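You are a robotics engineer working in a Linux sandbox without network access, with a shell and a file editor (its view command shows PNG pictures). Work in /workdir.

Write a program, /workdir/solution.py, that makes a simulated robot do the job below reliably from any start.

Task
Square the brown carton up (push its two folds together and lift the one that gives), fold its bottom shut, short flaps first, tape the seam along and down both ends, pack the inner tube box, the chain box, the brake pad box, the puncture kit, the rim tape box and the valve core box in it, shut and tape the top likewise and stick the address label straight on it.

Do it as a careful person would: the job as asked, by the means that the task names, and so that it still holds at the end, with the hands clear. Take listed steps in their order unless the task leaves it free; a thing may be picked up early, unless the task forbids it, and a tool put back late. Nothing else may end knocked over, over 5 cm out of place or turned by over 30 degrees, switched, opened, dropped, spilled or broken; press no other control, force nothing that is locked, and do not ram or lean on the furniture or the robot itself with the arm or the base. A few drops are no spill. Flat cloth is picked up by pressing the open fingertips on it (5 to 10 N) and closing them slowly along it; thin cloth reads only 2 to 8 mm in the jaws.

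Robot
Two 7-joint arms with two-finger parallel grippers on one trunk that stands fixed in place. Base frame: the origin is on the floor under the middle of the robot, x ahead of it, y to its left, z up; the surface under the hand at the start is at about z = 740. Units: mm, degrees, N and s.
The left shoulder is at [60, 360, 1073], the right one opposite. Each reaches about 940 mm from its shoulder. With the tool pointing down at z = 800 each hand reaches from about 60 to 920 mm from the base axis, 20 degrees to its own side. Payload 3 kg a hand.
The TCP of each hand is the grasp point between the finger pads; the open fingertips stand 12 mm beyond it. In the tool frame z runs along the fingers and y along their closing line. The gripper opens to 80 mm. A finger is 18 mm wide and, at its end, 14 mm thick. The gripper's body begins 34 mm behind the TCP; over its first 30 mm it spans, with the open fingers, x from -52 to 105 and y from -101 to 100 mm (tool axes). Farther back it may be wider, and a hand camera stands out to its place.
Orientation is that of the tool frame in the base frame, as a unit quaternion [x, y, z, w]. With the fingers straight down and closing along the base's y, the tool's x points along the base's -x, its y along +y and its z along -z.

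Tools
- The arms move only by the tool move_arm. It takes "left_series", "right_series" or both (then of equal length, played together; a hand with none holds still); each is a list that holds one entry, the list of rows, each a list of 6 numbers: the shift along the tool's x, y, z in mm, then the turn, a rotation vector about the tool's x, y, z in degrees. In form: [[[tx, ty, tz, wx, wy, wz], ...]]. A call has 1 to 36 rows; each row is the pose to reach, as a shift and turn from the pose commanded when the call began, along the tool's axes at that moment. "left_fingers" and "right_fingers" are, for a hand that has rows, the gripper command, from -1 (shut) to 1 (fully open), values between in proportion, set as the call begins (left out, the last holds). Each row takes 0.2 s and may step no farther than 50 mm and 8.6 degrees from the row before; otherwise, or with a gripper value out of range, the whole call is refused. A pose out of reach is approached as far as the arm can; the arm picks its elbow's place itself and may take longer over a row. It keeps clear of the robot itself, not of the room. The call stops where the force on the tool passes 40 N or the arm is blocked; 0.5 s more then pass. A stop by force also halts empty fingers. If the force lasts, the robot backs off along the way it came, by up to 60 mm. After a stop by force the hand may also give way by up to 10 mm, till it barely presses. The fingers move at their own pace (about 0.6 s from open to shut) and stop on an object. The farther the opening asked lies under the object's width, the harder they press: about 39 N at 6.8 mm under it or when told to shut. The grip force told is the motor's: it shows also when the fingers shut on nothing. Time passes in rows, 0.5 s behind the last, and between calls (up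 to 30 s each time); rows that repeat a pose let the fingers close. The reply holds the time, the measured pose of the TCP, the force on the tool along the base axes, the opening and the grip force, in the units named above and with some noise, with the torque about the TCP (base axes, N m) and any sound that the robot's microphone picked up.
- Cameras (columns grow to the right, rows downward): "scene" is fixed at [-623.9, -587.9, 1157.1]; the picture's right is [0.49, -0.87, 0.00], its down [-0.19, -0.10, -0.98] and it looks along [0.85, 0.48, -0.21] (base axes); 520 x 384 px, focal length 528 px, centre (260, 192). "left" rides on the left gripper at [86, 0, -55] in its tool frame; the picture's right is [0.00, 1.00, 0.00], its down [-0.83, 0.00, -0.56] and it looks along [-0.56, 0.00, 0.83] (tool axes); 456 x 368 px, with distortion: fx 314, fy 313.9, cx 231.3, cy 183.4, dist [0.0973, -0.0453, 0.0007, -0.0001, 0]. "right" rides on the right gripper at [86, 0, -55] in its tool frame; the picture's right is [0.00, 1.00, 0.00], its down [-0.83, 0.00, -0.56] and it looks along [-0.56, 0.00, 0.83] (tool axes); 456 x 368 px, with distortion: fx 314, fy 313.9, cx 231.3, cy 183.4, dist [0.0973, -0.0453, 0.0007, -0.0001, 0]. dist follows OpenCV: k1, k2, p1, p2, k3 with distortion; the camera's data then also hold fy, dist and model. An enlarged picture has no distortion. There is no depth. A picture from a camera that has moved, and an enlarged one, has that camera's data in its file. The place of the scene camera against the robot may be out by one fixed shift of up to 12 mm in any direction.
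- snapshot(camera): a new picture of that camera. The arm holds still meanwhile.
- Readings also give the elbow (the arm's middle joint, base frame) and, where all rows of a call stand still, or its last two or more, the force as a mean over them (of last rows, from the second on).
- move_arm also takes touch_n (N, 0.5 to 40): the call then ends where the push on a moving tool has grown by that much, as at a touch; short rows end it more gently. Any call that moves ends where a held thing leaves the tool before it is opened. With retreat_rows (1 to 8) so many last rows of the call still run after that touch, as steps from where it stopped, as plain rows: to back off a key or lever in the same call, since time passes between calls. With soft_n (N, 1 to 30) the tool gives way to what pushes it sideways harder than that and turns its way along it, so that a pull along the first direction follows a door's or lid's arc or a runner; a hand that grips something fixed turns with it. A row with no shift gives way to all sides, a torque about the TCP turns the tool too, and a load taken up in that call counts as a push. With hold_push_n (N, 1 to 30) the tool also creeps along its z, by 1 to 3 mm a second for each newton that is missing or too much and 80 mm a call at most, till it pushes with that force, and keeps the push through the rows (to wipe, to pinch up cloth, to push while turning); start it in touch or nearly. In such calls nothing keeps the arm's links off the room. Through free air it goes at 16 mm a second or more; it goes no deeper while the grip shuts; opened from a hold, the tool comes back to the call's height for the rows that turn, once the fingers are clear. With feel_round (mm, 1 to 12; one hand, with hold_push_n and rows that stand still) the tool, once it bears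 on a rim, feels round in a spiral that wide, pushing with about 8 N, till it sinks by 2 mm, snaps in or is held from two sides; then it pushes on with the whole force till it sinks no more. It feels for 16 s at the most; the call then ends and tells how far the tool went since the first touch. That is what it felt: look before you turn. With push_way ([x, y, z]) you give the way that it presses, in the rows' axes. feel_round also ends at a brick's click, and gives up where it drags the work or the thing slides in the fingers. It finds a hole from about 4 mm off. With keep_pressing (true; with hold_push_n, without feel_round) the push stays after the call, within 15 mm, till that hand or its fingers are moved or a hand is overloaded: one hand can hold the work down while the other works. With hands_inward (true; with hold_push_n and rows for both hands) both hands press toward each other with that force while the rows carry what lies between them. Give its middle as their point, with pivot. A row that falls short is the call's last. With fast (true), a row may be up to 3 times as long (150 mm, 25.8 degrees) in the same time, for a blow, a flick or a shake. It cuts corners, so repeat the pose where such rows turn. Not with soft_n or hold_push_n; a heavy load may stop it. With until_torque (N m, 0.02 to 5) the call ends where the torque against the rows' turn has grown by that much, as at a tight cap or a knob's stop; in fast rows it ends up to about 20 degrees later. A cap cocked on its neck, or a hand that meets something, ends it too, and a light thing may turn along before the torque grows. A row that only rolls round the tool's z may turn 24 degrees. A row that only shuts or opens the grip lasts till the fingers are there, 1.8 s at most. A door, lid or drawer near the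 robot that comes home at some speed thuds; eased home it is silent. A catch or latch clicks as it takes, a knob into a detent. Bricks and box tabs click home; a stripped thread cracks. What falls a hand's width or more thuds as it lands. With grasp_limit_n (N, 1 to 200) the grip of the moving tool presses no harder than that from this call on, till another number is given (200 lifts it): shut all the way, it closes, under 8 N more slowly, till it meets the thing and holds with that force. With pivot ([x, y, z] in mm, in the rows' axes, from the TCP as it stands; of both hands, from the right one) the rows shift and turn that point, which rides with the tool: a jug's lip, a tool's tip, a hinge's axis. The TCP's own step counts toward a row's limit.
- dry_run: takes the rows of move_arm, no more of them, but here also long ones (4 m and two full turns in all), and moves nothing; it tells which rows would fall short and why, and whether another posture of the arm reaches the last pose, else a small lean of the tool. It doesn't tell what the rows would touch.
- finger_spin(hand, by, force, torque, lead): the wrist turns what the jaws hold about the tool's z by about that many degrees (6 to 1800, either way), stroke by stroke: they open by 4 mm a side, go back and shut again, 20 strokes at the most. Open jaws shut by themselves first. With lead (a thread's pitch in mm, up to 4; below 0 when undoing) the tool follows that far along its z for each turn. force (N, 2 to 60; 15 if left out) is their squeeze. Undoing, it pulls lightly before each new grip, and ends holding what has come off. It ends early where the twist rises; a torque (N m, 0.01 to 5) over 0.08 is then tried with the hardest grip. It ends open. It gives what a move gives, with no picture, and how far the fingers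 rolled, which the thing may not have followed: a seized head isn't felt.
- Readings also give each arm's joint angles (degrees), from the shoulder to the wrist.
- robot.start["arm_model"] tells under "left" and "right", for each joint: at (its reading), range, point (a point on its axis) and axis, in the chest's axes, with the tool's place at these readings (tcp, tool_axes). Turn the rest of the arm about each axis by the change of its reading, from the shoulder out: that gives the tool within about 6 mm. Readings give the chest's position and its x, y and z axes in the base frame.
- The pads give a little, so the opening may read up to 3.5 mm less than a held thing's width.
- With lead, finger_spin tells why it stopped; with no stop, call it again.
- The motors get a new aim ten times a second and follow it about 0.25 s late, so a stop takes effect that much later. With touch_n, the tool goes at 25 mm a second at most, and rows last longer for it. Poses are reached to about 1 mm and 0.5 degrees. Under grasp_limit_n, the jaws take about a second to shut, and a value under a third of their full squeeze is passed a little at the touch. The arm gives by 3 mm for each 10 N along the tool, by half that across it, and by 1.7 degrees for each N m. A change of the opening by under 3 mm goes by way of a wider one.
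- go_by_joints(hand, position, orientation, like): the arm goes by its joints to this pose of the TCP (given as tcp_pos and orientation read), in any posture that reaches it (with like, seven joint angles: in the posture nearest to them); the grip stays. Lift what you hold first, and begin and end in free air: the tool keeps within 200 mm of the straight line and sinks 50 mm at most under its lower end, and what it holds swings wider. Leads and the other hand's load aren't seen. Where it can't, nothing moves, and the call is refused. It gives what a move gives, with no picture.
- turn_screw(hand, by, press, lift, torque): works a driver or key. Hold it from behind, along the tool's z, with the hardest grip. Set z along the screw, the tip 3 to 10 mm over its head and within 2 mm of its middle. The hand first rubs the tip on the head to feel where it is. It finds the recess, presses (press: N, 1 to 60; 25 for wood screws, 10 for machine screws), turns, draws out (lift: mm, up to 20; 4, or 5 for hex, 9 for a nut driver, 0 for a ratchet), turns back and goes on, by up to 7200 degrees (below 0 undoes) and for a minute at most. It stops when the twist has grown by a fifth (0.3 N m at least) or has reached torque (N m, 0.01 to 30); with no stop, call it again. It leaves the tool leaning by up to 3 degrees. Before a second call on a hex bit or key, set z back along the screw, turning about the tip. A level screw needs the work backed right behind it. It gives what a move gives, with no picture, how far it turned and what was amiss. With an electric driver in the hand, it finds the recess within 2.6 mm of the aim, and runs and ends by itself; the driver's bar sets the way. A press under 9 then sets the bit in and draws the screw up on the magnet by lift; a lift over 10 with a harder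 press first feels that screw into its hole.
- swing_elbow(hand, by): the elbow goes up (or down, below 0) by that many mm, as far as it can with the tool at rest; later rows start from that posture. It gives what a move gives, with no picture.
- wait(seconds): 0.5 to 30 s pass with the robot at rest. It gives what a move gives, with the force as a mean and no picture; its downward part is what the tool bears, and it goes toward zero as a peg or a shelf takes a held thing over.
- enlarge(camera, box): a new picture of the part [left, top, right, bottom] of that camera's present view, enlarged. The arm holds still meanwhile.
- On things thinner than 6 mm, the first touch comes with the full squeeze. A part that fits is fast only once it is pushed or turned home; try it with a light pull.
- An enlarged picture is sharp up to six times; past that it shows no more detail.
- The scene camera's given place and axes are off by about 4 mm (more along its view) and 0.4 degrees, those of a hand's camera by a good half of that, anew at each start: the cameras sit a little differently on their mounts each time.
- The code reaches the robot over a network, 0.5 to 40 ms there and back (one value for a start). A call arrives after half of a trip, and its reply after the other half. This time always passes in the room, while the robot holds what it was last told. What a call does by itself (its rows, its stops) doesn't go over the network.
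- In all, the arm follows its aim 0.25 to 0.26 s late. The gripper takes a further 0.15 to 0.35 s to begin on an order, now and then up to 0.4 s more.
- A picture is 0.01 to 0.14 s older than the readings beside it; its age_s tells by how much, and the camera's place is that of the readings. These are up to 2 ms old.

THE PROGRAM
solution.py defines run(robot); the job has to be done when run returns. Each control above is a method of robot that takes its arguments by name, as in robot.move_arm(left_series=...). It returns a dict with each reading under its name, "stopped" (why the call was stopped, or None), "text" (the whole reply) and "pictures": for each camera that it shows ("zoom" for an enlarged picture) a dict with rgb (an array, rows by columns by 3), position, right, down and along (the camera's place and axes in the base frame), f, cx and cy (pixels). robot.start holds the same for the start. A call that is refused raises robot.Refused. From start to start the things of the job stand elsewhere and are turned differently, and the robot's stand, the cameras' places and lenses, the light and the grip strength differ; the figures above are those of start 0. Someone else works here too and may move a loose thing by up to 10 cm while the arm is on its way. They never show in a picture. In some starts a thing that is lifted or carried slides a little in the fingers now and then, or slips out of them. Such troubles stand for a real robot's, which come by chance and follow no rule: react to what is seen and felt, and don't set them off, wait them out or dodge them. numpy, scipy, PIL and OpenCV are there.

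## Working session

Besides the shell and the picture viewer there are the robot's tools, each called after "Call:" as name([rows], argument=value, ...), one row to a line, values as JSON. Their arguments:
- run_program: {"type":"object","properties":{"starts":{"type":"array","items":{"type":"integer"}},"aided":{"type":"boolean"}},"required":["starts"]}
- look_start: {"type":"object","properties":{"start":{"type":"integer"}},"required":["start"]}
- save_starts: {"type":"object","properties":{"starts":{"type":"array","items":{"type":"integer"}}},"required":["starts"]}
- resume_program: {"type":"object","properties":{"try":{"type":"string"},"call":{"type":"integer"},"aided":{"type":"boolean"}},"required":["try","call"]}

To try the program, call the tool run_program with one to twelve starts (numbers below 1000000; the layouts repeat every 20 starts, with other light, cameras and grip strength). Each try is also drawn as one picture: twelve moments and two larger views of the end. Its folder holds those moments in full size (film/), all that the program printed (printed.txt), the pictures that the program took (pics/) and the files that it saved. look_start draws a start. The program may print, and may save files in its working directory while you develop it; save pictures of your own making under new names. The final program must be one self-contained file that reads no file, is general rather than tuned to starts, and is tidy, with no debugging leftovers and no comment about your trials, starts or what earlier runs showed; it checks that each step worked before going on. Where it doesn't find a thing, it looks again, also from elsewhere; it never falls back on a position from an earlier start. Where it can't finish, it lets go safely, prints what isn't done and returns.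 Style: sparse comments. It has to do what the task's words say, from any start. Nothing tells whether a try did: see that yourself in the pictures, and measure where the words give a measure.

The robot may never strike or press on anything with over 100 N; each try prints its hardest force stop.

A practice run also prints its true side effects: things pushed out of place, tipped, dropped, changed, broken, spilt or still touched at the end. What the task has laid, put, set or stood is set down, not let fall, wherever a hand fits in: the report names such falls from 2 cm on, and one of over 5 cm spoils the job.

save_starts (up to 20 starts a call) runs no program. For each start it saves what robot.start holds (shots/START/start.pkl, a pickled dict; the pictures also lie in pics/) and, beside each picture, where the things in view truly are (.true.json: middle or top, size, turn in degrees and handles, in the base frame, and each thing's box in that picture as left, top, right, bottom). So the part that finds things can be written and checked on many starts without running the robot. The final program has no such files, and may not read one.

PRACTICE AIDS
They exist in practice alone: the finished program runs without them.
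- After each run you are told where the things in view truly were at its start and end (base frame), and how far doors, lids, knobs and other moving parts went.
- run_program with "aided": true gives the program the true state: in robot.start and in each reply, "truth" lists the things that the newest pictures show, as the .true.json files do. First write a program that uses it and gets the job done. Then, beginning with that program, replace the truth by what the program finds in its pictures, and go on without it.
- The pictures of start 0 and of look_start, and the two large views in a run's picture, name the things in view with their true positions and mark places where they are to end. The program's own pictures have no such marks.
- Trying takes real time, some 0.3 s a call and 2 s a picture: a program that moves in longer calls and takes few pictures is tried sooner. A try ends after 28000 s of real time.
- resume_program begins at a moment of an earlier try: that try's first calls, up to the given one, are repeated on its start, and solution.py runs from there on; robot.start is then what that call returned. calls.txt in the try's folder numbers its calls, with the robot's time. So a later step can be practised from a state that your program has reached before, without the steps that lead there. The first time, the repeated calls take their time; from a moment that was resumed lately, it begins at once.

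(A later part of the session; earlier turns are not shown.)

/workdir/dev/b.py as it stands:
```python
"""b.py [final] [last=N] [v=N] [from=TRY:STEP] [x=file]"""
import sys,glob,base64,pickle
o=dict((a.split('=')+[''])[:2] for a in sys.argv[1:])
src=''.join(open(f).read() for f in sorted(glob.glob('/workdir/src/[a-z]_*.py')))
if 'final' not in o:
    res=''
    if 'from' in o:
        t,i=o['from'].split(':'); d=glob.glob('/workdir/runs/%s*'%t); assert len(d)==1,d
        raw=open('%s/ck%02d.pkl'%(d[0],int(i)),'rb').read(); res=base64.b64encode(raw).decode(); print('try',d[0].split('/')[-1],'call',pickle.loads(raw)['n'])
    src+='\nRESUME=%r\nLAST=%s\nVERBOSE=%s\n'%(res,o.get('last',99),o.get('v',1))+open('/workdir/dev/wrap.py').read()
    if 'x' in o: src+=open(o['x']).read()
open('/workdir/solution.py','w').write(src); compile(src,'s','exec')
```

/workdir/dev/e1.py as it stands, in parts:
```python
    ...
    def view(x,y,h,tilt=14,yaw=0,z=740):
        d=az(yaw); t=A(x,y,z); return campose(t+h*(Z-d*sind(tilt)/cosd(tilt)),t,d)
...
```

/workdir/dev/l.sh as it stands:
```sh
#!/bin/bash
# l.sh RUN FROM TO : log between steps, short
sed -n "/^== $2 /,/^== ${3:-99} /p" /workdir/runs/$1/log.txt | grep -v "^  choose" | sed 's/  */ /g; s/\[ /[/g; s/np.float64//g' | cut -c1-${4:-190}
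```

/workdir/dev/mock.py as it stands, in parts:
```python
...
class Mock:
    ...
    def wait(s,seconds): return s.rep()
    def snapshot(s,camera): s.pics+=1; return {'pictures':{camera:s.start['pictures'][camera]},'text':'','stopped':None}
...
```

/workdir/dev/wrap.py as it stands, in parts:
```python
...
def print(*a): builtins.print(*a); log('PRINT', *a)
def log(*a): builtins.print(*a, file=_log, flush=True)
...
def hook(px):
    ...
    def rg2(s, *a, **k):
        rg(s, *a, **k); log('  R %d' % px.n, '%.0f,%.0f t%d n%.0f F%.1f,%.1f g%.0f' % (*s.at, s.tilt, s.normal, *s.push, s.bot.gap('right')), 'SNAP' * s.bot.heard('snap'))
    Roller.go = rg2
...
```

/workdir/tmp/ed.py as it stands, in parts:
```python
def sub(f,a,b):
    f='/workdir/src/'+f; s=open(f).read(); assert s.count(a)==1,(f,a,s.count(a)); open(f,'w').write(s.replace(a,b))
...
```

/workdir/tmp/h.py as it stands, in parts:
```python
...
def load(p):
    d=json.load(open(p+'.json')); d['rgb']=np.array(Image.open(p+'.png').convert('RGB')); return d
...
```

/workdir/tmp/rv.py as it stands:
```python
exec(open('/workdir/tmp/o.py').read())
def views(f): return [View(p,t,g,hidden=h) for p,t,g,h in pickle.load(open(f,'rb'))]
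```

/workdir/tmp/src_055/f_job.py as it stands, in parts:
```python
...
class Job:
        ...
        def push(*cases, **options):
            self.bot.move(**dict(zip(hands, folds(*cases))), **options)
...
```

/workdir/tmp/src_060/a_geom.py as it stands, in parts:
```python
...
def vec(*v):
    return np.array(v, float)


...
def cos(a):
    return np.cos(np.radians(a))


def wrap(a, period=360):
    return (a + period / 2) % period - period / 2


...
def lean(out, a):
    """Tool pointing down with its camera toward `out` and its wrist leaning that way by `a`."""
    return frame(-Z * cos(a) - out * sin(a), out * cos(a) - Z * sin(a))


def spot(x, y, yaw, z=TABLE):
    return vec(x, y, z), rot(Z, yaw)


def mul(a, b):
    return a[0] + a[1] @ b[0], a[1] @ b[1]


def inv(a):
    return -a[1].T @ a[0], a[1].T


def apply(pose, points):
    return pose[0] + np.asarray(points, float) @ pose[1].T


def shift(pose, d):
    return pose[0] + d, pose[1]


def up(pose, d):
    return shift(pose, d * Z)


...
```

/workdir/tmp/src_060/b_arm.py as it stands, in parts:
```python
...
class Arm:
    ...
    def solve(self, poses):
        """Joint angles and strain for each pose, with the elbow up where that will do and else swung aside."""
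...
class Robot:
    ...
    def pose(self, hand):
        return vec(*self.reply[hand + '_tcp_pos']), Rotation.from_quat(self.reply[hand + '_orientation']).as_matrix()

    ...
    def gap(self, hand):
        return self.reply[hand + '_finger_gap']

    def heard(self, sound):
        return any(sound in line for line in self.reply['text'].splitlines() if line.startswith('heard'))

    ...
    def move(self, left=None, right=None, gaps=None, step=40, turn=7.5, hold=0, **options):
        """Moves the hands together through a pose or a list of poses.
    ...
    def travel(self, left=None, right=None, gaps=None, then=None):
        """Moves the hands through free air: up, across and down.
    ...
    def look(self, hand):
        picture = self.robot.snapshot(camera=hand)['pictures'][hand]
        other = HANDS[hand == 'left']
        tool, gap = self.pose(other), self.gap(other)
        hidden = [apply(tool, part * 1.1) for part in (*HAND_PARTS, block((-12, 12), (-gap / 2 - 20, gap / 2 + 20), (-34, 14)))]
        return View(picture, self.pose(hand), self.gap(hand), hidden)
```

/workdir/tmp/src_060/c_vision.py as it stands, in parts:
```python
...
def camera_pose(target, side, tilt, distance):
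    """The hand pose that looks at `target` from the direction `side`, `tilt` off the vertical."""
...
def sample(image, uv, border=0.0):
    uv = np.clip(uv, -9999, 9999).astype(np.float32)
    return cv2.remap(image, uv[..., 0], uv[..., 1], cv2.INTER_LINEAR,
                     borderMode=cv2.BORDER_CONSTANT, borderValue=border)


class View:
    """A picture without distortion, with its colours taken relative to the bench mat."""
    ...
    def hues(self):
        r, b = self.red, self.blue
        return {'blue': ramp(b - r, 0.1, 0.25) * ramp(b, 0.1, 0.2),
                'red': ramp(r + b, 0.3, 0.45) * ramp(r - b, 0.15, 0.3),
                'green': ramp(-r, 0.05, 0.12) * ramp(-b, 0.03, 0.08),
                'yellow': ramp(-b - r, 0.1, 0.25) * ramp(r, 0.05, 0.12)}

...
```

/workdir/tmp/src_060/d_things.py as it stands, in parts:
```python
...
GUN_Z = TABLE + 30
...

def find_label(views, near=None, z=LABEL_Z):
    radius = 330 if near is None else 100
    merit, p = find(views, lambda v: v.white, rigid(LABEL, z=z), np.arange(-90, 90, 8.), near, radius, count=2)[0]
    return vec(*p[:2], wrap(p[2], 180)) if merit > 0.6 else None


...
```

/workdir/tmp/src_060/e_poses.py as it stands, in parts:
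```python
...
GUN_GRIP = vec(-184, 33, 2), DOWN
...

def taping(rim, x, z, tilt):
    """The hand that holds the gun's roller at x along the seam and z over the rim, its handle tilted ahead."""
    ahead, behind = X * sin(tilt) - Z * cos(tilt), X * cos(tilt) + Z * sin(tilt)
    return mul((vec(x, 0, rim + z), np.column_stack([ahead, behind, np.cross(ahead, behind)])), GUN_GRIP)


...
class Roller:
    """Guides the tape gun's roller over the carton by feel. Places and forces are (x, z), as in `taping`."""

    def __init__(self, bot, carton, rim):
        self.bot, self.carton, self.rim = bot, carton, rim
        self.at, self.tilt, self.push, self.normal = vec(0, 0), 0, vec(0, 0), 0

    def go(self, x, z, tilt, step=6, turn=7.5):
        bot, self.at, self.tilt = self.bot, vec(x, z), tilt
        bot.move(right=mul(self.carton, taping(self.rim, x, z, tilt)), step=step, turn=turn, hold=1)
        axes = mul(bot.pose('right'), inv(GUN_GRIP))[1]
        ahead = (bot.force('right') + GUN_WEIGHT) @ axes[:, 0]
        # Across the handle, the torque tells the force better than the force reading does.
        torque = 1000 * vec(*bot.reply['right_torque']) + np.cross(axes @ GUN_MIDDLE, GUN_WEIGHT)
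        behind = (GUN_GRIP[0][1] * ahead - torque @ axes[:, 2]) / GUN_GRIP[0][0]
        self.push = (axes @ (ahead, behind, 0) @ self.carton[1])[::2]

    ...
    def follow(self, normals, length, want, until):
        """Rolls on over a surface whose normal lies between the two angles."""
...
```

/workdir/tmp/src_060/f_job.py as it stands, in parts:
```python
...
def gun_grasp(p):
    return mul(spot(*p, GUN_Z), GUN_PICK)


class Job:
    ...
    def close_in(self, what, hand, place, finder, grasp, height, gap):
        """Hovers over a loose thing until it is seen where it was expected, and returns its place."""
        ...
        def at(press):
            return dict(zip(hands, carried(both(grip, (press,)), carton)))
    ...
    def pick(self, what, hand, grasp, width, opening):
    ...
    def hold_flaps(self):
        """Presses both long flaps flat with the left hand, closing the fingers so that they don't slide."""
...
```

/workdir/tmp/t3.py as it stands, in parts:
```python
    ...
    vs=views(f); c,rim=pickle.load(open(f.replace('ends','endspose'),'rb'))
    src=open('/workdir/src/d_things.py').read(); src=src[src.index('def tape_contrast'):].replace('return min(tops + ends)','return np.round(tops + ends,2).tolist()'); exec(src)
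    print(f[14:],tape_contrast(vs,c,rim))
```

```bash
cd /workdir; for r in 060_start6 061_start0 061_start3 061_start7 061_start9; do echo $r; grep -B1 -E "^  R .* (142|134|131),-43" runs/$r/log.txt | grep -o "T\[.*\]" | tr '\n' ' ' | sed 's/  */ /g'; echo; done
python3 - <<'E'
import re
s=open('/workdir/dev/wrap.py').read()
s=s.replace("'SNAP' * s.bot.heard('snap'))","'SNAP' * s.bot.heard('snap') + '~' * s.bot.heard('rip'))")
open('/workdir/dev/wrap.py','w').write(s)
E
cat > dev/r.sh <<'E'
#!/bin/bash
# r.sh RUN [width] : roller steps in short
grep -E '^  R |PRINT|tape_contrast|  G ' /workdir/runs/$1/log.txt | awk '{ if ($1=="R") {printf "%s %s %s %s%s%s|", $3,$4,$5,$6,($7=="g22"?"":" "$7),($8?" "$8:"")} else print "\n"$0}' | sed 's/ n[0-9]* F/ /g; s/ t0 / /g; s/ t56 / /g' | grep -v '^$' | cut -c1-${2:-1700}
E
chmod +x dev/r.sh
cat > dev/x2.py <<'E'

def experiment(job, px):
    bot = job.bot; ims = []
    def snap(tag):
        pic = px.snapshot(camera='right')['pictures']['right']; ims.append(pic['rgb'])
        pickle.dump((pic, bot.pose('right'), bot.gap('right')), open('g%d_%s.pkl' % (len(ims), tag), 'wb'))
        t = px.truth.get('red tape gun'); log(tag, 'grip', bot.reply['right_grasp_force'], t and (t['centre'], t['yaw'], t['tilt']))
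    job.gun = job.close_in('tape gun', 'right', job.gun, find_gun, gun_grasp, 110, 50)
    grasp = gun_grasp(job.gun)
    job.pick('tape gun', 'right', grasp, 22.5, 50); snap('grasp')
    bot.move(right=up(grasp, 60), step=15); snap('60')
    bot.move(right=up(grasp, 300)); snap('300')
    px.wait(seconds=12); snap('wait')
    bot.move(right=[mul(job.carton, shift(taping(job.rim, 140, 63, 0), -100 * Y))], step=25); snap('vert')
    px.wait(seconds=5); snap('vert2')
    cv2.imwrite('m.png', np.vstack([np.hstack(ims[:3]), np.hstack(ims[3:])])[:, :, ::-1])
E
python3 dev/b.py from=061_start7:6 x=dev/x2.py
```

```text
060_start6
T[4 0 4] T[ 0 -1 8] T[ 0 -1 9] 
061_start0
T[-3 -2 9] T[ 1 1 11] T[ 0 -5 7] T[2 0 7] T[ 3 -2 13] T[-3 0 9] T[ 4 -3 10] T[-2 1 4] T[-1 -1 8] T[2 0 9] T[ 3 -4 9] T[0 1 6] 
061_start3
T[ 1 -3 13] T[1 1 7] T[ 1 1 10] 
061_start7
T[ 0 -3 7] T[-1 -7 8] T[-3 -9 9] T[-1 -6 11] T[-1 -2 9] T[ 2 -6 7] T[ 1 -5 10] T[2 0 9] T[-1 -2 7] 
061_start9
T[ 1 -3 7] T[ 3 -5 7] T[ 3 -4 8] T[ 1 -2 8] T[ 3 -6 4] T[ 2 -1 6] T[ 2 0 13] T[ 1 -4 9] T[ 2 -2 9] T[-1 -3 9] T[-3 -4 4] T[-2 -7 10] 
try 061_start7 call 76
```

Call:
resume_program(try="061_start7", call=76, aided=true)

```text
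start 7: the program ran to its end; ended at 162 s after 18 calls; force stops 0; side effects: tape gun is still touched; picture: runs/062_start7/film.png
truly, at the start (base frame, mm): brown carton middle [523.0, 50.0, 742.0], turned -90.0 degrees; inner tube box middle [421.0, 241.0, 761.0], turned -175.0 degrees; brown carton inside top [478.0, 50.0, 818.0], turned -90.0 degrees; chain box middle [464.0, 352.0, 754.0], turned -82.0 degrees; brake pad box middle [733.0, 84.0, 755.0], turned -125.0 degrees; puncture kit middle [541.0, 359.0, 751.0], turned 92.0 degrees; rim tape box middle [610.0, 285.0, 752.0], turned 105.0 degrees; valve core box middle [765.0, 272.0, 752.0], turned 12.0 degrees; address label middle [523.0, -460.0, 815.0], turned -90.0 degrees; brown carton back wall middle [523.0, -100.0, 751.0], turned to 178.0 degrees (shut 90.0, open 0.0); brown carton back top flap middle [612.0, -100.0, 751.0], turned to 0.0 degrees (shut 90.0, open 0.0); brown carton back bottom flap middle [434.0, -100.0, 751.0], turned to 0.0 degrees (shut 90.0, open 0.0); brown carton left wall middle [523.0, 85.0, 748.0], turned to 2.0 degrees (shut 90.0, open 0.0); brown carton front top flap middle [612.0, 50.0, 742.0], turned to 0.0 degrees (shut 90.0, open 0.0); brown carton front bottom flap middle [434.0, 50.0, 742.0], turned to 0.0 degrees (shut 90.0, open 0.0); brown carton left top flap middle [608.0, 85.0, 748.0], turned to 0.0 degrees (shut 90.0, open 0.0)
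truly, at the end (base frame, mm): brown carton middle [490.0, 16.0, 866.0], turned -152.0 degrees; inner tube box middle [421.0, 241.0, 761.0], turned -175.0 degrees; chain box middle [464.0, 352.0, 754.0], turned -82.0 degrees; brake pad box middle [733.0, 84.0, 755.0], turned -125.0 degrees; puncture kit middle [541.0, 359.0, 751.0], turned 92.0 degrees; rim tape box middle [610.0, 285.0, 752.0], turned 105.0 degrees; valve core box middle [765.0, 272.0, 752.0], turned 12.0 degrees; address label middle [523.0, -460.0, 815.0], turned -90.0 degrees; red tape gun middle [739.0, -43.0, 1118.0], turned 118.0 degrees; brown carton front bottom flap middle [502.0, -7.0, 945.0], turned to 42.5 degrees (shut 90.0, open 0.0); brown carton left bottom flap middle [592.0, -17.0, 915.0], turned to 87.0 degrees (shut 90.0, open 0.0); brown carton back bottom flap middle [552.0, -95.0, 944.0], turned to 44.8 degrees (shut 90.0, open 0.0); brown carton right bottom flap middle [462.0, -86.0, 915.0], turned to 86.8 degrees (shut 90.0, open 0.0); brown carton left wall middle [626.0, 2.0, 866.0], turned to 90.5 degrees (shut 90.0, open 0.0); brown carton right wall middle [429.0, -104.0, 866.0], turned to 90.5 degrees (shut 90.0, open 0.0); leaflet middle [887.0, -25.0, 873.0], turned -90.0 degrees
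truly, parts that move: brown carton back wall turns from 90 (shut) to 0 (open) degrees: 178 at the start, 45.6 to 178 on the way, 89.5 at the end; brown carton back top flap turns from 90 (shut) to 0 (open) degrees: 0 at the start, -0.1 to 1 on the way, 0.7 at the end; brown carton back bottom flap turns from 90 (shut) to 0 (open) degrees: 0 at the start, 0 to 88.4 on the way, 44.8 at the end; brown carton left wall turns from 90 (shut) to 0 (open) degrees: 2 at the start, 2 to 134.4 on the way, 90.5 at the end; brown carton front top flap turns from 90 (shut) to 0 (open) degrees: 0 at the start, 0 to 0.9 on the way, 0.9 at the end; brown carton front bottom flap turns from 90 (shut) to 0 (open) degrees: 0 at the start, 0 to 84.6 on the way, 42.5 at the end; brown carton left top flap turns from 90 (shut) to 0 (open) degrees: 0 at the start, 0 to 0 on the way, 0 at the end; brown carton left bottom flap turns from 90 (shut) to 0 (open) degrees: 0 at the start, 0 to 162.8 on the way, 87 at the end
```

```bash
cd /workdir; cat runs/062_start7/log.txt | cut -c1-160
```

```text
    77 move 131s r [ 508 -319 1041] F[-0.1 -0.3  0.2] g50 [17, -14, -9, 139, -12, 57, 15] 
    79 move 132s r [ 507 -319  884] F[-0.8 -0.7  0. ] g50  
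  80 find_gun  [ 690.3 -354.    -0.3] err [-1.4 -0.2] -0.3 0.2s
    81 move 133s r [ 506 -321  817] F[-0.4  0.9 -0.5] g50  
    82 move 135s r [ 506 -320  770] F[-0.2 -0.2  0.7] g50  
    83 move 137s r [ 506 -320  772] F[-0.6  0.2  3.3] g23 T[-19   2  -6]  
grasp grip 26.0 ([552.0, -303.0, 770.0], 0.0, 3)
    85 move 138s r [ 506 -321  830] F[ 0.2 -1.3 -3.9] g22 T[ 9 31 -7]  
60 grip 26.1 ([551.0, -305.0, 824.0], -1.0, 9)
    87 move 140s r [ 506 -322 1070] F[ 0.6  0.5 -4.2] g22 T[ 9 30 -2]  
300 grip 25.6 ([550.0, -307.0, 1055.0], -2.0, 17)
    89 wait 152s 
wait grip 25.6 ([550.0, -307.0, 1055.0], -2.0, 17)
    91 move 156s r [ 730  -62 1162] F[ 0.6 -0.2 -4.1] g22 T[  3 -10   4] [3, 53, 7, 51, 79, 109, 75] 
vert grip 25.7 ([739.0, -43.0, 1118.0], 118.0, 105)
    93 wait 162s 
vert2 grip 25.7 ([739.0, -43.0, 1118.0], 118.0, 105)
```

View /workdir/runs/062_start7/m.png

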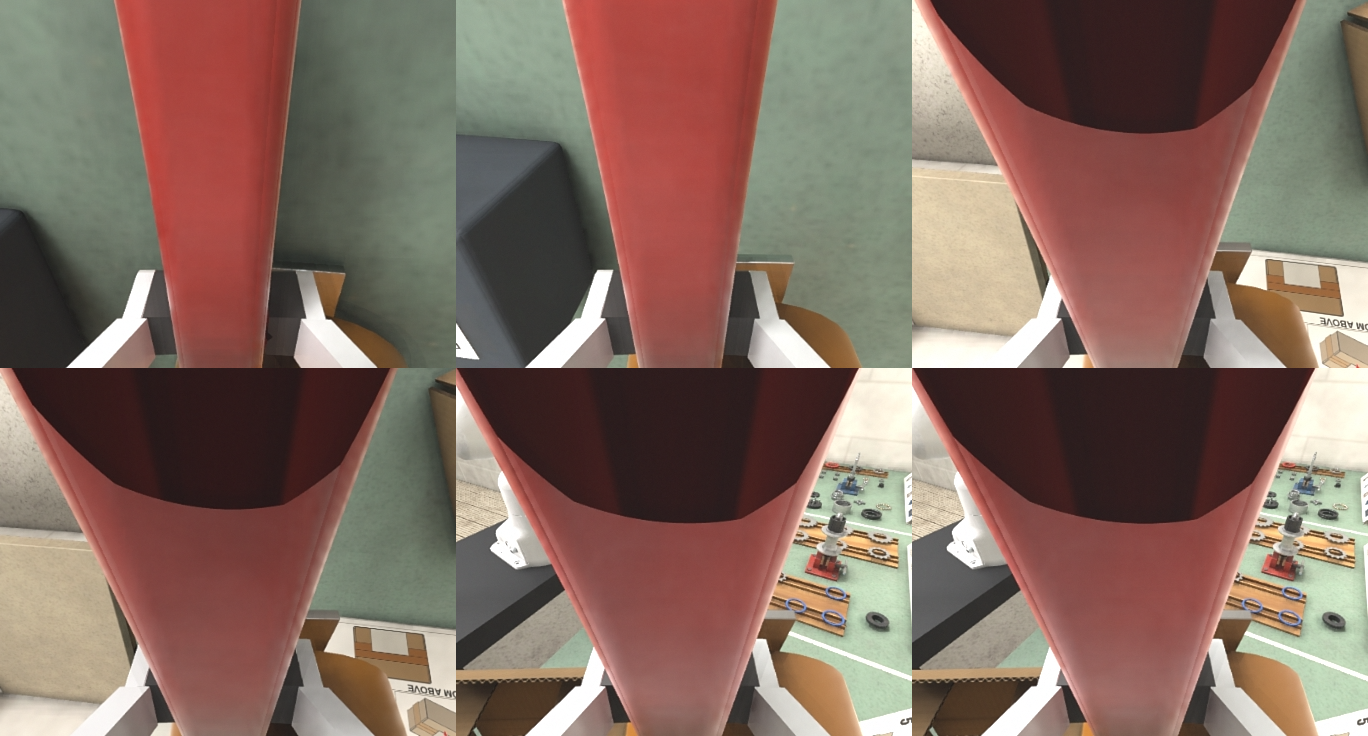

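```bash
cd /workdir; cat tmp/ck.py; cat > tmp/g1.py <<'E'
exec(open('/workdir/tmp/ck.py').read())
import glob,sys
ims=[]
for f in sorted(glob.glob('/workdir/runs/%s*/g*_*.pkl'%sys.argv[1])):
    pic,tool,gap=pickle.load(open(f,'rb'))
    v=View(pic,tool,gap)
    rgb=v.rgb.astype(float)+6
    red=np.log(rgb[...,0]/rgb[...,1])-np.abs(np.log(rgb[...,1]/rgb[...,2]))
    ims.append(np.hstack([np.clip(red*400,0,255),v.hues['red']*255]))
    pts=[]
    for r in range(190,351,10):
        line=red[r]>0.2
        c=int(v.K[0,2]); 
        a=c-np.argmin(line[c::-1]); b=c+np.argmin(line[c:])
        w=b-a-1
        D=v.K[0,0]*22/max(w,1)
        pts.append(apply(inv(tool),v.eye+D*v.axes@np.linalg.solve(v.K,((a+b)/2,r,1))))
    pts=np.array(pts); k,z0=np.polyfit(pts[:,0],pts[:,2],1)
    print(f[-14:],'pitch %.1f z0 %.1f'%(-np.degrees(np.arctan(k)),z0),'y',pts[[0,-1],1].round(1),'res',np.std(pts[:,2]-k*pts[:,0]-z0).round(2),pts[[0,8,-1]][:,[0,2]].round(1).tolist())
cv2.imwrite('/workdir/tmp/m.png',cv2.resize(np.vstack([np.hstack(ims[0:2]),np.hstack(ims[2:5:2])]),None,fx=.6,fy=.6))
E
python3 tmp/g1.py 062
```

```text
exec(open('/workdir/tmp/rv.py').read())
class Dummy: pass
def loadck(run,i):
    ck=pickle.load(open(f'/workdir/runs/{run}/ck{i:02d}.pkl','rb'))
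    st=dict(ck['start'])
    for h in HANDS:
        st[h+'_tcp_pos']=ck['bot']['aim'][h][0]; st[h+'_orientation']=Rotation.from_matrix(ck['bot']['aim'][h][1]).as_quat(); st[h+'_ft_force']=[0,0,0]
    d=Dummy(); d.start=st; job=Job(d); job.__dict__.update(ck['job']); job.bot.__dict__.update(ck['bot']); return job
7/g1_grasp.pkl pitch -0.4 z0 -10.2 y [-2.8 -3.1] res 1.19 [[54.3, -9.5], [34.4, -10.1], [-2.8, -7.1]]
art7/g2_60.pkl pitch 5.6 z0 -8.5 y [-1.7 -2.4] res 0.51 [[57.4, -13.7], [36.8, -12.2], [-3.9, -6.6]]
rt7/g3_300.pkl pitch 20.8 z0 -4.5 y [-1.9 -6.6] res 1.98 [[67.4, -28.0], [49.7, -23.3], [-58.3, 21.8]]
t7/g4_wait.pkl pitch 27.6 z0 1.6 y [ -1.7 -13.3] res 3.9 [[67.4, -28.5], [49.9, -23.8], [-6842.3, 3574.4]]
t7/g5_vert.pkl pitch 17.3 z0 -9.6 y [-2.4 -5.2] res 0.69 [[67.7, -30.2], [51.1, -25.7], [-8.4, -5.1]]
7/g6_vert2.pkl pitch 24.9 z0 -2.2 y [-2.5  5.7] res 2.86 [[67.4, -30.0], [50.7, -25.5], [-162.2, 76.3]][ WARN:0@1.393] global loadsave.cpp:1063 imwrite_ Unsupported depth image for selected encoder is fallbacked to CV_8U.
```

View /workdir/tmp/m.png

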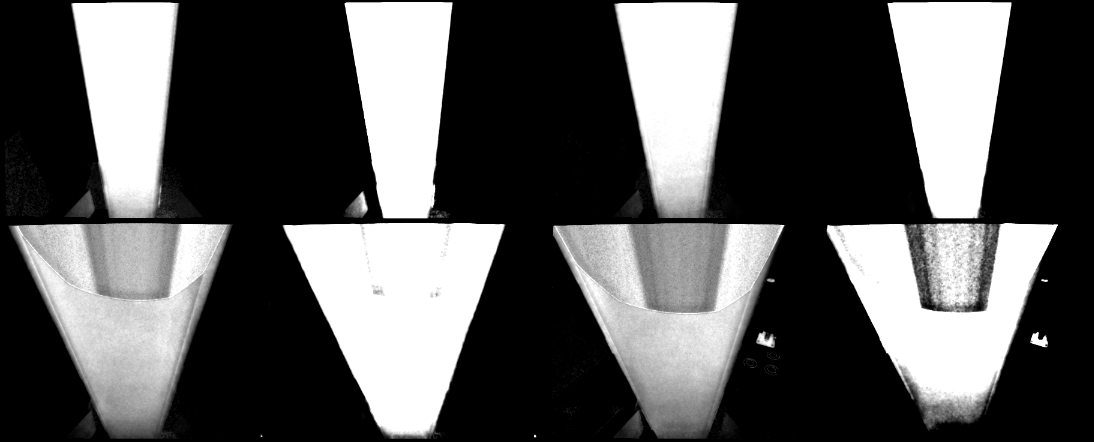

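```bash
cd /workdir; cat tmp/ed.py; python3 - <<'E'
exec(open('/workdir/tmp/ed.py').read())
sub('d_things.py','''def find_label(''','''def handle_edge(view, tool):
    """A point, in the tool's frame, on the upper edge of the held gun's handle; its width tells its distance."""
    points, middle = [], int(view.K[0, 2])
    for row in range(180, 231, 5):
        red = view.hues['red'][row] > 0.5
        a, b = middle - np.argmin(red[middle::-1]), middle + np.argmin(red[middle:])
        ray = view.axes @ np.linalg.solve(view.K, ((a + b) / 2, row, 1))
        points.append(view.eye + ray * view.K[0, 0] * 22 / max(b - a - 1, 1))
    return apply(inv(tool), np.median(points, 0))


def find_label(''')
sub('e_poses.py','def taping(rim, x, z, tilt):','def taping(rim, x, z, tilt, grip=GUN_GRIP):')
sub('e_poses.py','np.cross(ahead, behind)])), GUN_GRIP)','np.cross(ahead, behind)])), grip)')
sub('e_poses.py','''    def __init__(self, bot, carton, rim):
        self.bot, self.carton, self.rim = bot, carton, rim
''','''    def __init__(self, bot, carton, rim, droop):
        self.bot, self.carton, self.rim = bot, carton, rim
        self.grip = GUN_GRIP[0], lean(-X, droop)
''')
sub('e_poses.py','taping(self.rim, x, z, tilt))','taping(self.rim, x, z, tilt, self.grip))')
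sub('e_poses.py',"axes = mul(bot.pose('right'), inv(GUN_GRIP))[1]","axes = mul(bot.pose('right'), inv(self.grip))[1]")
E
cat > dev/x2.py <<'E'

def experiment(job, px):
    bot = job.bot; rim, carton = job.rim, job.carton
    job.gun = job.close_in('tape gun', 'right', job.gun, find_gun, gun_grasp, 110, 50)
    head = apply(spot(*job.gun, GUN_Z), (-20, 10, 0))
    bot.travel(right=camera_pose(head, -X, 0, 330))
    pic = px.enlarge(camera='right', box=[171, 133, 291, 233])['pictures']['zoom']; pickle.dump((pic, job.gun), open('head.pkl', 'wb'))
    grasp = gun_grasp(job.gun)
    job.pick('tape gun', 'right', grasp, 22.5, 50)
    e0 = handle_edge(bot.look('right'), bot.pose('right'))
    def droop(tag):
        e = handle_edge(bot.look('right'), bot.pose('right')); d = np.degrees(np.arctan2(e0[2] - e[2], e[0]))
        t = px.truth.get('red tape gun'); log('  G', tag, e0, e, 'droop %.1f' % d, t and t['tilt']); return d
    bot.move(right=up(grasp, 60), step=15); droop('60')
    bot.move(right=[up(grasp, 60 + 240 * (1 - cos(a)) / 2) for a in range(15, 181, 15)]); droop('300')
    job.hold_flaps()
    bot.move(right=mul(carton, shift(taping(rim, 140, 63, 0), -100 * Y)), step=25)
    d = droop('vert')
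    roller = Roller(bot, carton, rim, d)
    roller.go(150, 30, 0, step=25)
    roller.go(142, -43, 0, step=25)
    roller.go(134, -43, 0)
    for want in (2.5, 3, 3.5, 4, 4.5):
        roller.follow((0, 0), 0, want + .5, lambda x, z: roller.push[0] > want - .1 or x < 100)
        roller.go(roller.at[0], -30, 0); a = bot.heard('rip')
        roller.go(roller.at[0], -12, 0)
        if a or bot.heard('rip'): break
        roller.go(roller.at[0] + 4, -43, 0)
    droop('end')
E
python3 dev/b.py from=061_start7:6 x=dev/x2.py
```

```text
def sub(f,a,b):
    f='/workdir/src/'+f; s=open(f).read(); assert s.count(a)==1,(f,a,s.count(a)); open(f,'w').write(s.replace(a,b))
def cut(f,a,b,new):
    f='/workdir/src/'+f; s=open(f).read(); assert s.count(a)==1,(f,a,s.count(a)); i=s.index(a); j=s.index(b,i+1) if b else len(s); open(f,'w').write(s[:i]+new+s[j:])
try 061_start7 call 76
```

Call:
resume_program(try="061_start7", call=76, aided=true)

```text
start 7: the program ran to its end; ended at 188 s after 48 calls; force stops 0; side effects: spares carton back bottom is still touched; spares carton front bottom is still touched; tape gun is still touched; picture: runs/063_start7/film.png
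truly, at the start (base frame, mm): brown carton middle [523.0, 50.0, 742.0], turned -90.0 degrees; inner tube box middle [421.0, 241.0, 761.0], turned -175.0 degrees; brown carton inside top [478.0, 50.0, 818.0], turned -90.0 degrees; chain box middle [464.0, 352.0, 754.0], turned -82.0 degrees; brake pad box middle [733.0, 84.0, 755.0], turned -125.0 degrees; puncture kit middle [541.0, 359.0, 751.0], turned 92.0 degrees; rim tape box middle [610.0, 285.0, 752.0], turned 105.0 degrees; valve core box middle [765.0, 272.0, 752.0], turned 12.0 degrees; address label middle [523.0, -460.0, 815.0], turned -90.0 degrees; brown carton back wall middle [523.0, -100.0, 751.0], turned to 178.0 degrees (shut 90.0, open 0.0); brown carton back top flap middle [612.0, -100.0, 751.0], turned to 0.0 degrees (shut 90.0, open 0.0); brown carton back bottom flap middle [434.0, -100.0, 751.0], turned to 0.0 degrees (shut 90.0, open 0.0); brown carton left wall middle [523.0, 85.0, 748.0], turned to 2.0 degrees (shut 90.0, open 0.0); brown carton front top flap middle [612.0, 50.0, 742.0], turned to 0.0 degrees (shut 90.0, open 0.0); brown carton front bottom flap middle [434.0, 50.0, 742.0], turned to 0.0 degrees (shut 90.0, open 0.0); brown carton left top flap middle [608.0, 85.0, 748.0], turned to 0.0 degrees (shut 90.0, open 0.0)
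truly, at the end (base frame, mm): brown carton middle [491.0, 15.0, 866.0], turned -151.0 degrees; inner tube box middle [421.0, 241.0, 761.0], turned -175.0 degrees; brown carton inside top [528.0, -53.0, 911.0], turned -151.0 degrees; chain box middle [464.0, 352.0, 754.0], turned -82.0 degrees; brake pad box middle [733.0, 84.0, 755.0], turned -125.0 degrees; puncture kit middle [541.0, 359.0, 751.0], turned 92.0 degrees; rim tape box middle [610.0, 285.0, 752.0], turned 105.0 degrees; valve core box middle [765.0, 272.0, 752.0], turned 12.0 degrees; address label middle [523.0, -460.0, 815.0], turned -90.0 degrees; brown carton right bottom flap middle [463.0, -88.0, 913.0], turned to 90.0 degrees (shut 90.0, open 0.0); brown carton front bottom flap middle [509.0, -19.0, 917.0], turned to 90.3 degrees (shut 90.0, open 0.0); brown carton back bottom flap middle [546.0, -87.0, 917.0], turned to 90.3 degrees (shut 90.0, open 0.0); red tape gun middle [679.0, 29.0, 1046.0], turned 23.0 degrees; brown carton right wall middle [430.0, -107.0, 866.0], turned to 89.8 degrees (shut 90.0, open 0.0); brown carton back wall middle [565.0, -120.0, 866.0], turned to 90.2 degrees (shut 90.0, open 0.0); brown carton left bottom flap middle [592.0, -17.0, 913.0], turned to 90.0 degrees (shut 90.0, open 0.0)
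truly, parts that move: brown carton back wall turns from 90 (shut) to 0 (open) degrees: 178 at the start, 89.5 to 178 on the way, 90.2 at the end; brown carton back top flap turns from 90 (shut) to 0 (open) degrees: 0 at the start, 0 to 0.7 on the way, 0.7 at the end; brown carton back bottom flap turns from 90 (shut) to 0 (open) degrees: 0 at the start, 0 to 90.3 on the way, 90.3 at the end; brown carton left wall turns from 90 (shut) to 0 (open) degrees: 2 at the start, 2 to 90.5 on the way, 90.5 at the end; brown carton front top flap turns from 90 (shut) to 0 (open) degrees: 0 at the start, 0 to 0 on the way, 0 at the end; brown carton front bottom flap turns from 90 (shut) to 0 (open) degrees: 0 at the start, 0 to 90.3 on the way, 90.3 at the end; brown carton left top flap turns from 90 (shut) to 0 (open) degrees: 0 at the start, 0 to 0 on the way, 0 at the end; brown carton right bottom flap turns from 90 (shut) to 0 (open) degrees: 86.8 at the start, 86.4 to 90 on the way, 90 at the end
```

```bash
cd /workdir; dev/r.sh 063_start7; cat > tmp/g2.py <<'E'
exec(open('/workdir/tmp/ck.py').read())
pic,gun=pickle.load(open('/workdir/runs/063_start7/head.pkl','rb'))
K=np.array([[pic['f'],0,pic['cx']],[0,pic['f'],pic['cy']],[0,0,1]]); ax=np.column_stack([pic['right'],pic['down'],pic['along']]); eye=vec(*pic['position'])
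a,b=np.meshgrid(np.arange(-80,40,.15),np.arange(60,-40,-.15))
P=apply(spot(*gun,GUN_Z),np.dstack([a,b,np.full_like(a,25)]))
q=(P-eye)@ax; uv=q[...,:2]/q[...,2:]*pic['f']+K[:2,2]
im=sample(pic['rgb'],uv).copy()
for x in range(-80,40,10): cv2.line(im,(int((x+80)/.15),0),(int((x+80)/.15),700),(255,0,255) if x==0 else (120,120,200),1)
for y in range(-40,61,10): cv2.line(im,(0,int((60-y)/.15)),(800,int((60-y)/.15)),(255,0,255) if y==0 else (120,120,200),1)
cv2.imwrite('/workdir/tmp/m.png',im[:,:,::-1])
E
python3 tmp/g2.py
```

```text
  G 60 [50.5 -2.6 -8.7] [50.9 -1.4 -9.1] droop 0.4 8
  G 300 [50.5 -2.6 -8.7] [50.7 -1.4 -9.3] droop 0.6 8
  G vert [50.5 -2.6 -8.7] [ 50.7  -2.2 -10.5] droop 2.0 92
150,30 0.2,0.6|142,-43 -0.2,0.6|134,-43 -0.1,0.4|131,-43 0.1,0.2|128,-43 0.1,0.6|125,-43 0.1,-0.1|122,-43 0.4,-0.9|119,-43 3.0,-0.6|119,-30 2.6,0.8|119,-12 2.3,0.4|123,-43 0.3,-0.3|120,-43 2.7,-0.2|119,-43 2.6,0.2|118,-43 3.4,0.2|118,-30 3.6,1.0|118,-12 3.7,-0.3|122,-43 1.1,-0.5|119,-43 3.1,-0.3|118,-43 3.5,-0.0|118,-30 3.7,0.5|118,-12 3.7,-0.5 ~|
  G end [50.5 -2.6 -8.7] [ 50.7  -2.5 -10.7] droop 2.3 90
```

View /workdir/tmp/m.png

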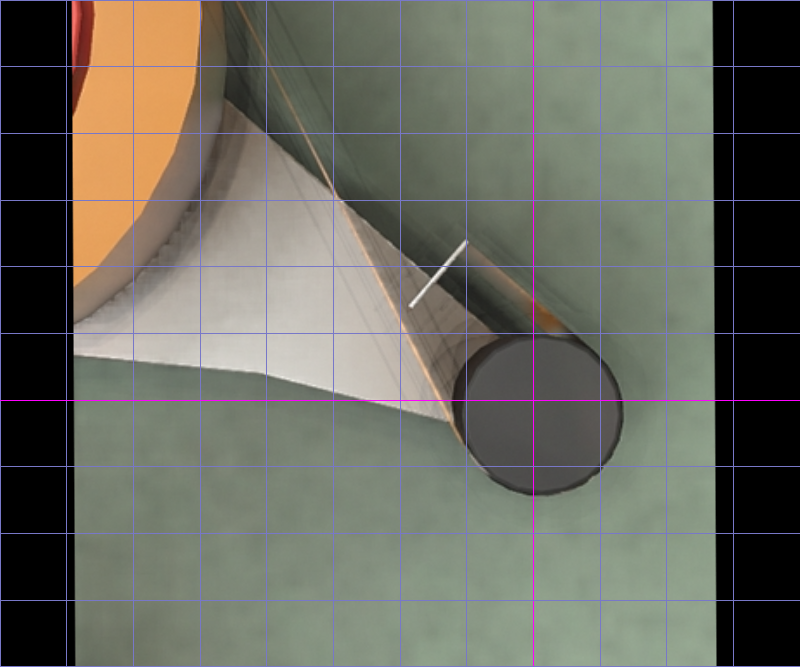

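```bash
cd /workdir; dev/l.sh 061_start3 17 99 250 | cut -c1-250 | head -52
```

```text
== 17 move it within reach of the tape gun (call 312, 494s)
 plan [502. 96. 24.] cost 2.5 2.1s
 313 move 499s l [479 230 961] F[0.2 -0.2 -0.7] g80 r [467 -56 958] F[-0.3 0.1 0.6] g80 
 315 move 500s l [476 231 835] F[0.8 0.8 0.5] g80 r [466 -54 833] F[0.3 0.6 0.6] g80 
 316 move 502s l [478 213 833] F[0.2 7.6 0.3] g80 r [468 -37 833] F[0. -5.7 1.5] g80 
 317 move 503s l [478 213 833] F[0. 14. 2.7] g80 r [468 -36 832] F[0.2 -9.6 2.3] g80 
 318 move 506s l [618 148 838] F[9.5 5.4 -4. ] g80 [31, 33, -13, 107, 21, 53, -152] r [389 47 837] F[-9.5 -4.3 -1.5] g80 [93, 23, -36, 140, 27, 11, 11] 
 319 move 507s l [618 148 839] F[10.1 4.9 -3.8] g80 r [389 46 837] F[-9.6 -3.7 -1.6] g80 
 320 move 508s l [618 147 835] F[8.6 4.2 3.5] g80 r [389 47 832] F[-6.7 -2.6 -0.3] g80 
 321 move 510s l [637 156 832] F[0.5 -0.3 -0.3] g80 r [370 38 832] F[-0.2 0. -0.9] g80 
 322 move 513s l [501 260 1107] F[-0.5 -0.3 0.7] g80 [34, -20, -20, 133, -5, 65, -73] r [503 -69 1103] F[-0.1 -0.3 -0.2] g80 [123, -38, -76, 118, -37, 75, -29] 
 323 swin 515s r [503 -69 1103] F[0.3 -0.1 0.1] g80 [102, -13, -65, 120, -11, 65, -49] 
 325 find_carton [502. 94.8 22.9 -0.9 66.6 69.1 -62.6 -56.1] err [3.4 -2.7] -0.1 | C[534.0, 28.0, 792.0] y-157.0 t90 btf=-63.8 bw=91 ftf=-58.7 ltf=68.6 lw=89 rtf=74.2 rw=89 0.7s
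== 18 fold the long top flaps (call 325, 515s)
 326 move 518s l [485 140 958] F[0.4 0. -0.1] g80 r [568 -62 961] F[-0.4 -0.8 0.1] g60 
 327 move 519s l [485 140 893] F[-0.2 -0.8 0.2] g80 r [565 -63 863] F[0.3 0.5 -0.3] g60 
 328 move 521s l [484 141 850] F[-0.3 -1. 1.2] g80 
 329 move 526s r [516 62 862] F[0.8 -0.4 6.7] g60 [75, 36, -41, 112, 68, 54, -122] 
 330 move 529s l [438 254 852] F[-0.2 -0.2 0.5] g60 [77, 3, -60, 157, 84, 24, -129] 
 331 move 533s l [477 156 895] F[-0.6 2.7 -0.4] g60 [81, 4, -52, 149, 73, 21, -106] 
PRINT fold the long top flaps: the left hand fell short of a pose
 332 move 535s r [519 53 984] F[0.2 0.2 -0.5] g60 
 333 move 536s l [471 165 984] F[0.1 -0.4 -0.7] g60 
 334 move 540s l [501 259 1108] F[-0.4 1.1 -0.2] g80 r [504 -71 1107] F[-1.1 0.2 -0.8] g80 
 335 swin 541s l [502 259 1108] F[0.2 0.5 0.8] g80 [42, -20, -27, 132, -8, 66, -70] 
 336 swin 541s r [504 -71 1107] F[0.1 -0.3 -0.1] g80 [97, -11, -61, 119, -9, 65, -50] 
 338 find_carton [510.6 79.6 23.2 -0.3 84.5 86. -63.1 51.7] err [1.2 -20.1] 0.2 | C[534.0, 28.0, 792.0] y-157.0 t90 btf=7.3 bw=91 ftf=40 ltf=87 lw=89 rtf=84.9 rw=89 1.2s
 339 move 546s l [491 127 957] F[-0.1 -0.3 -0.1] g80 r [557 -31 960] F[0.2 0.8 -0.7] g60 
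 340 move 547s l [491 127 894] F[-1. -0.7 0.4] g80 r [555 -32 896] F[-0.8 -0.6 0.2] g60 
 341 move 549s l [492 126 848] F[0.3 -1.7 2. ] g80 
 342 move 552s r [522 48 859] F[-2.7 1.9 10.3] g60 [74, 36, -41, 112, 68, 55, -123] 
 343 move 555s l [445 241 850] F[-0.1 -0.1 0.2] g60 [90, 10, -72, 155, 89, 29, -129] 
 344 move 562s l [490 128 883] F[-2.1 3.7 0.9] g60 [114, 99, -90, 147, 122, 101, -95] 
PRINT fold the long top flaps: the left hand fell short of a pose
 345 move 564s r [528 38 983] F[-0.5 0.3 -0.3] g60 
 346 move 566s l [488 135 985] F[-0.3 0.1 -0.1] g60 
 347 move 569s l [510 244 1106] F[-0.1 0.2 0.5] g80 r [510 -84 1109] F[-0.8 0.3 0.3] g80 
 348 swin 572s l [509 245 1106] F[0. -0.2 -0.1] g80 [154, 20, -144, 131, 15, 66, -88] 
 349 swin 572s r [510 -84 1108] F[0.3 0.8 0.1] g80 [93, -11, -59, 120, -9, 65, -52] 
 351 find_carton [504.1 93.1 23.1 -1.5 81.3 81.4 9.7 47.5] err [2.5 -3.9] 0.1 | C[535.0, 27.0, 792.0] y-157.0 t90 btf=10.2 bw=91 ftf=42.9 ltf=87.2 lw=89 rtf=85.3 0.8s
 352 move 576s l [486 140 958] F[-0.4 -0.1 -0.9] g80 r [552 -19 958] F[0.3 0.1 0.7] g60 
 353 move 578s l [487 140 894] F[0.1 0.6 -0.4] g80 r [554 -20 897] F[0.1 -0.3 0.3] g60 
 354 move 579s l [489 135 862] F[3.1 -10.2 35.2] g80 
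PRINT fold the long top flaps: the left hand fell short of a pose
 355 move 582s r [557 -26 986] F[0. -0.6 0.1] g60 
 356 move 584s l [485 143 983] F[0.3 -0.5 -0.4] g80 
 357 move 586s l [503 260 1104] F[0.4 -0.2 -0.1] g80 r [501 -75 1104] F[-0.1 0.9 0.7] g80 
 358 swin 588s l [503 260 1104] F[0.6 -0.5 -0.8] g80 [50, -22, -35, 133, -11, 66, -68] 
 359 swin 588s r [501 -75 1104] F[0.2 0.8 -0.6] g80 [92, -11, -57, 120, -8, 65, -51] 
 361 find_carton [501.7 97.9 22.8 -0.4 76.2 76.6 10.1 41.2] err [2.0 -3.3] -0.2 | C[532.0, 31.0, 792.0] y-157.0 t90 btf=10 bw=90.8 ftf=42.9 ltf=87 lw=89.2 rtf=85.5 rw=89.2 0.5s
 362 move 592s l [483 141 960] F[-0.4 0.1 -0.2] g80 r [548 -12 958] F[0.5 -0.7 -0.5] g60 
 363 move 593s l [484 141 893] F[-0.4 -0.4 0.2] g80 r [550 -13 898] F[0.1 0. 0.3] g60 
```

```bash
cd /workdir; dev/l.sh 061_start0 6 7 230 | grep -v '^ R' | sed -n '/held thing left/,$p' | head -26; echo; dev/l.sh 061_start7 6 7 230 | grep -v '^ R' | tail -28 | head -24
```

```text
 190 move 293s l [589 141 1101] F[0.8 0. 0. ] g80 [34, 4, -12, 109, 2, 68, -117] r [451 -218 832] F[1.1 -0.1 0.7] g0 [17, 9, 3, 150, -19, 25, 40] stopped in row 4 (right hand): the held thing left the tool; the commanded pose is n
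PRINT tape the bottom: stopped in row 4 (right hand): the held thing left the tool; the commanded pose is now the measured one
 191 move 296s r [450 -214 1060] F[-1. 0.1 0.8] g0 [18, -20, 5, 141, -6, 62, 28] 
 192 move 297s l [589 140 1120] F[-0.3 -0.5 -0.7] g80 
 193 move 300s l [480 209 1145] F[0.3 -0.2 -0.1] g80 [29, -21, -9, 130, -1, 70, -69] r [481 -122 1145] F[0.3 -0.2 -0.3] g80 [32, -14, -3, 124, 1, 70, -61] 
 195 find_carton [479.5 43.5 29.9 0.9 90. 89.7 84.1 84.5] err [2.1 2.2] -0.1 | C[442.0, 113.0, 866.0] y-150.0 t90 bbf=90.1 bw=90.4 fbf=90.3 lbf=90 lw=89.6 rbf=90 rw=89.6 0.9s
 196 move 304s l [590 142 1099] F[0. 0.6 -0.5] g80 r [369 -56 1101] F[0.4 0.1 0. ] g80 
 198 tape_contrast 0.01
 199 move 307s r [452 -218 1040] F[-0.7 -0.1 1. ] g50 
 201 move 308s r [452 -217 881] F[-0.4 -0.9 0.7] g50 
 202 find_gun [608.8 -279.6 -4.8] err [-1.7 -1.1] 0.2 0.2s
 203 move 310s r [429 -232 1038] F[0.3 0.1 -0.1] g50 
 205 move 312s r [427 -232 884] F[0.1 0.4 1.3] g50 
 206 find_gun [608.5 -279.7 -4.9] err [-1.9 -0.9] 0.1 0.3s
 207 move 313s r [429 -232 816] F[0.4 0.9 0.1] g50 
 208 move 315s l [590 142 1100] F[-0.1 -0.1 -0.2] g80 [33, 4, -12, 109, 2, 68, -117] r [428 -230 771] F[0.3 -0.4 0.2] g50 [15, 18, 2, 152, -32, 16, 53] stopped in row 4 (right hand): the force on the tool passed its limit at 40 N 
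PRINT tape the bottom: stopped in row 4 (right hand): the force on the tool passed its limit at 40 N (the readings are from after the stop); the commanded pose is now the measured one
 209 move 318s r [428 -229 1060] F[0. 1. -0.1] g50 [13, -25, 9, 145, -4, 63, 28] 
 210 move 319s l [590 143 1120] F[0.2 -0.1 -0.4] g80 
 211 move 323s l [480 208 1143] F[-0.3 0.2 0.5] g80 [29, -21, -8, 130, -1, 70, -69] r [482 -121 1144] F[1.1 -0.1 0.9] g80 [30, -14, -1, 124, 2, 70, -62] 
 213 find_carton [479.5 43.7 29.8 0.9 90. 89.5 83.9 84.4] err [1.9 2.1] -0.2 | C[442.0, 113.0, 866.0] y-150.0 t90 bbf=90.1 bw=90.4 fbf=90.3 lbf=90 lw=89.6 rbf=90 rw=89.6 1.0s
 214 move 326s l [589 141 1100] F[-0.5 -0.3 0.6] g80 r [370 -53 1099] F[0. 0.5 -0.3] g80 
 216 tape_contrast 0.01
 217 move 329s r [426 -231 1038] F[-0.3 0.4 -0.5] g50 
 219 move 331s r [426 -230 883] F[0.1 -1.6 0.1] g50 
 220 find_gun [608.2 -279.9 -4.9] err [-2.2 -1. ] 0.1 0.3s

 390 move 534s r [500 -341 834] F[0.2 0.3 -4. ] g22 T[11 29 1] 
 391 move 536s r [501 -342 1075] F[0.1 -0.2 -4.4] g22 T[9 25 -3] 
 392 move 539s l [412 -106 1032] F[-0.2 -0.5 0.8] g80 [22, 10, 33, 114, -7, 58, -90] 
 393 move 540s l [412 -107 1011] F[-0.1 -0.1 0.6] g80 
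 394 move 540s l [412 -107 962] F[0.1 0.4 -0.4] g80 
 395 move 542s l [414 -106 958] F[0.2 -1.6 3. ] g76 
 396 move 543s l [413 -106 952] F[-0.9 -0.1 2.9] g65 
 397 move 544s l [414 -106 943] F[-0.5 1.1 6.5] g57 
 398 move 545s l [414 -107 934] F[-0.1 -0.4 7. ] g53 
 399 move 547s l [414 -107 931] F[2.9 1.4 10. ] g53 
 400 move 551s r [621 21 1133] F[0.9 0.4 -4.4] g22 T[-1 -16 11] [-133, -44, 133, 84, 106, 122, 62] 
 401 move 553s l [414 -106 932] F[0.6 0.2 8.5] g53 [23, 19, 31, 118, -14, 46, -86] r [617 14 1067] F[0.5 -0.1 -4.1] g22 T[2 -11 13] [-135, -46, 137, 86, 104, 122, 54] stopped in row 4 (left hand): the force on the tool passed its 
PRINT tape the bottom: stopped in row 4 (left hand): the force on the tool passed its limit at 40 N (the readings are from after the stop) (hand on the other arm); the commanded pose is now the measured one
 402 move 556s r [615 16 1219] F[0. -0.1 -4.6] g22 T[2 -10 8] 
 403 move 558s l [414 -106 1033] F[0.3 0.1 0. ] g53 
 404 move 560s l [464 88 1136] F[1. -0.3 0. ] g53 [10, -15, 22, 124, 8, 68, -62] 
 405 move 563s r [526 -322 1071] F[0.6 -0.3 -3.9] g22 T[10 31 -3] [-67, -35, 66, 131, 26, 68, -9] 
 407 move 565s r [526 -326 798] F[0.2 -0.5 -1.5] g22 T[21 -32 2] 
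 408 move 567s l [463 88 1136] F[-0.6 -1.2 -0.8] g53 [10, -15, 22, 124, 8, 68, -62] r [527 -326 790] F[-0.9 0.3 -3.9] g22 T[9 30 -5] [-114, -38, 128, 138, 48, 30, -17] stopped in row 4 (right hand): the force on the tool changed b
 409 move 569s r [527 -326 791] F[0. -1. 0.5] g55 
 410 move 570s r [525 -326 902] F[-0.3 0.4 0.7] g55 
 411 move 574s l [462 90 1144] F[0.2 0. 0.1] g80 [10, -15, 22, 124, 8, 70, -62] r [465 -242 1144] F[-0.1 -0.3 -0.3] g80 [-31, -33, 38, 132, 22, 75, -93] 
 412 swin 575s r [465 -242 1143] F[0.3 -0.4 0.4] g80 [-12, -27, 23, 133, 13, 72, -84] 
 414 find_carton [463.2 -74.8 32.1 -0.2 90.7 90.2 54.2 54.5] err [0.1 0.9] -0.9 | C[422.0, -9.0, 866.0] y-147.0 t90 bbf=53.2 btf=0.7 bw=90 fbf=53.2 lbf=87.2 lw=90 rbf=87.2 rw=90 0.6s
```

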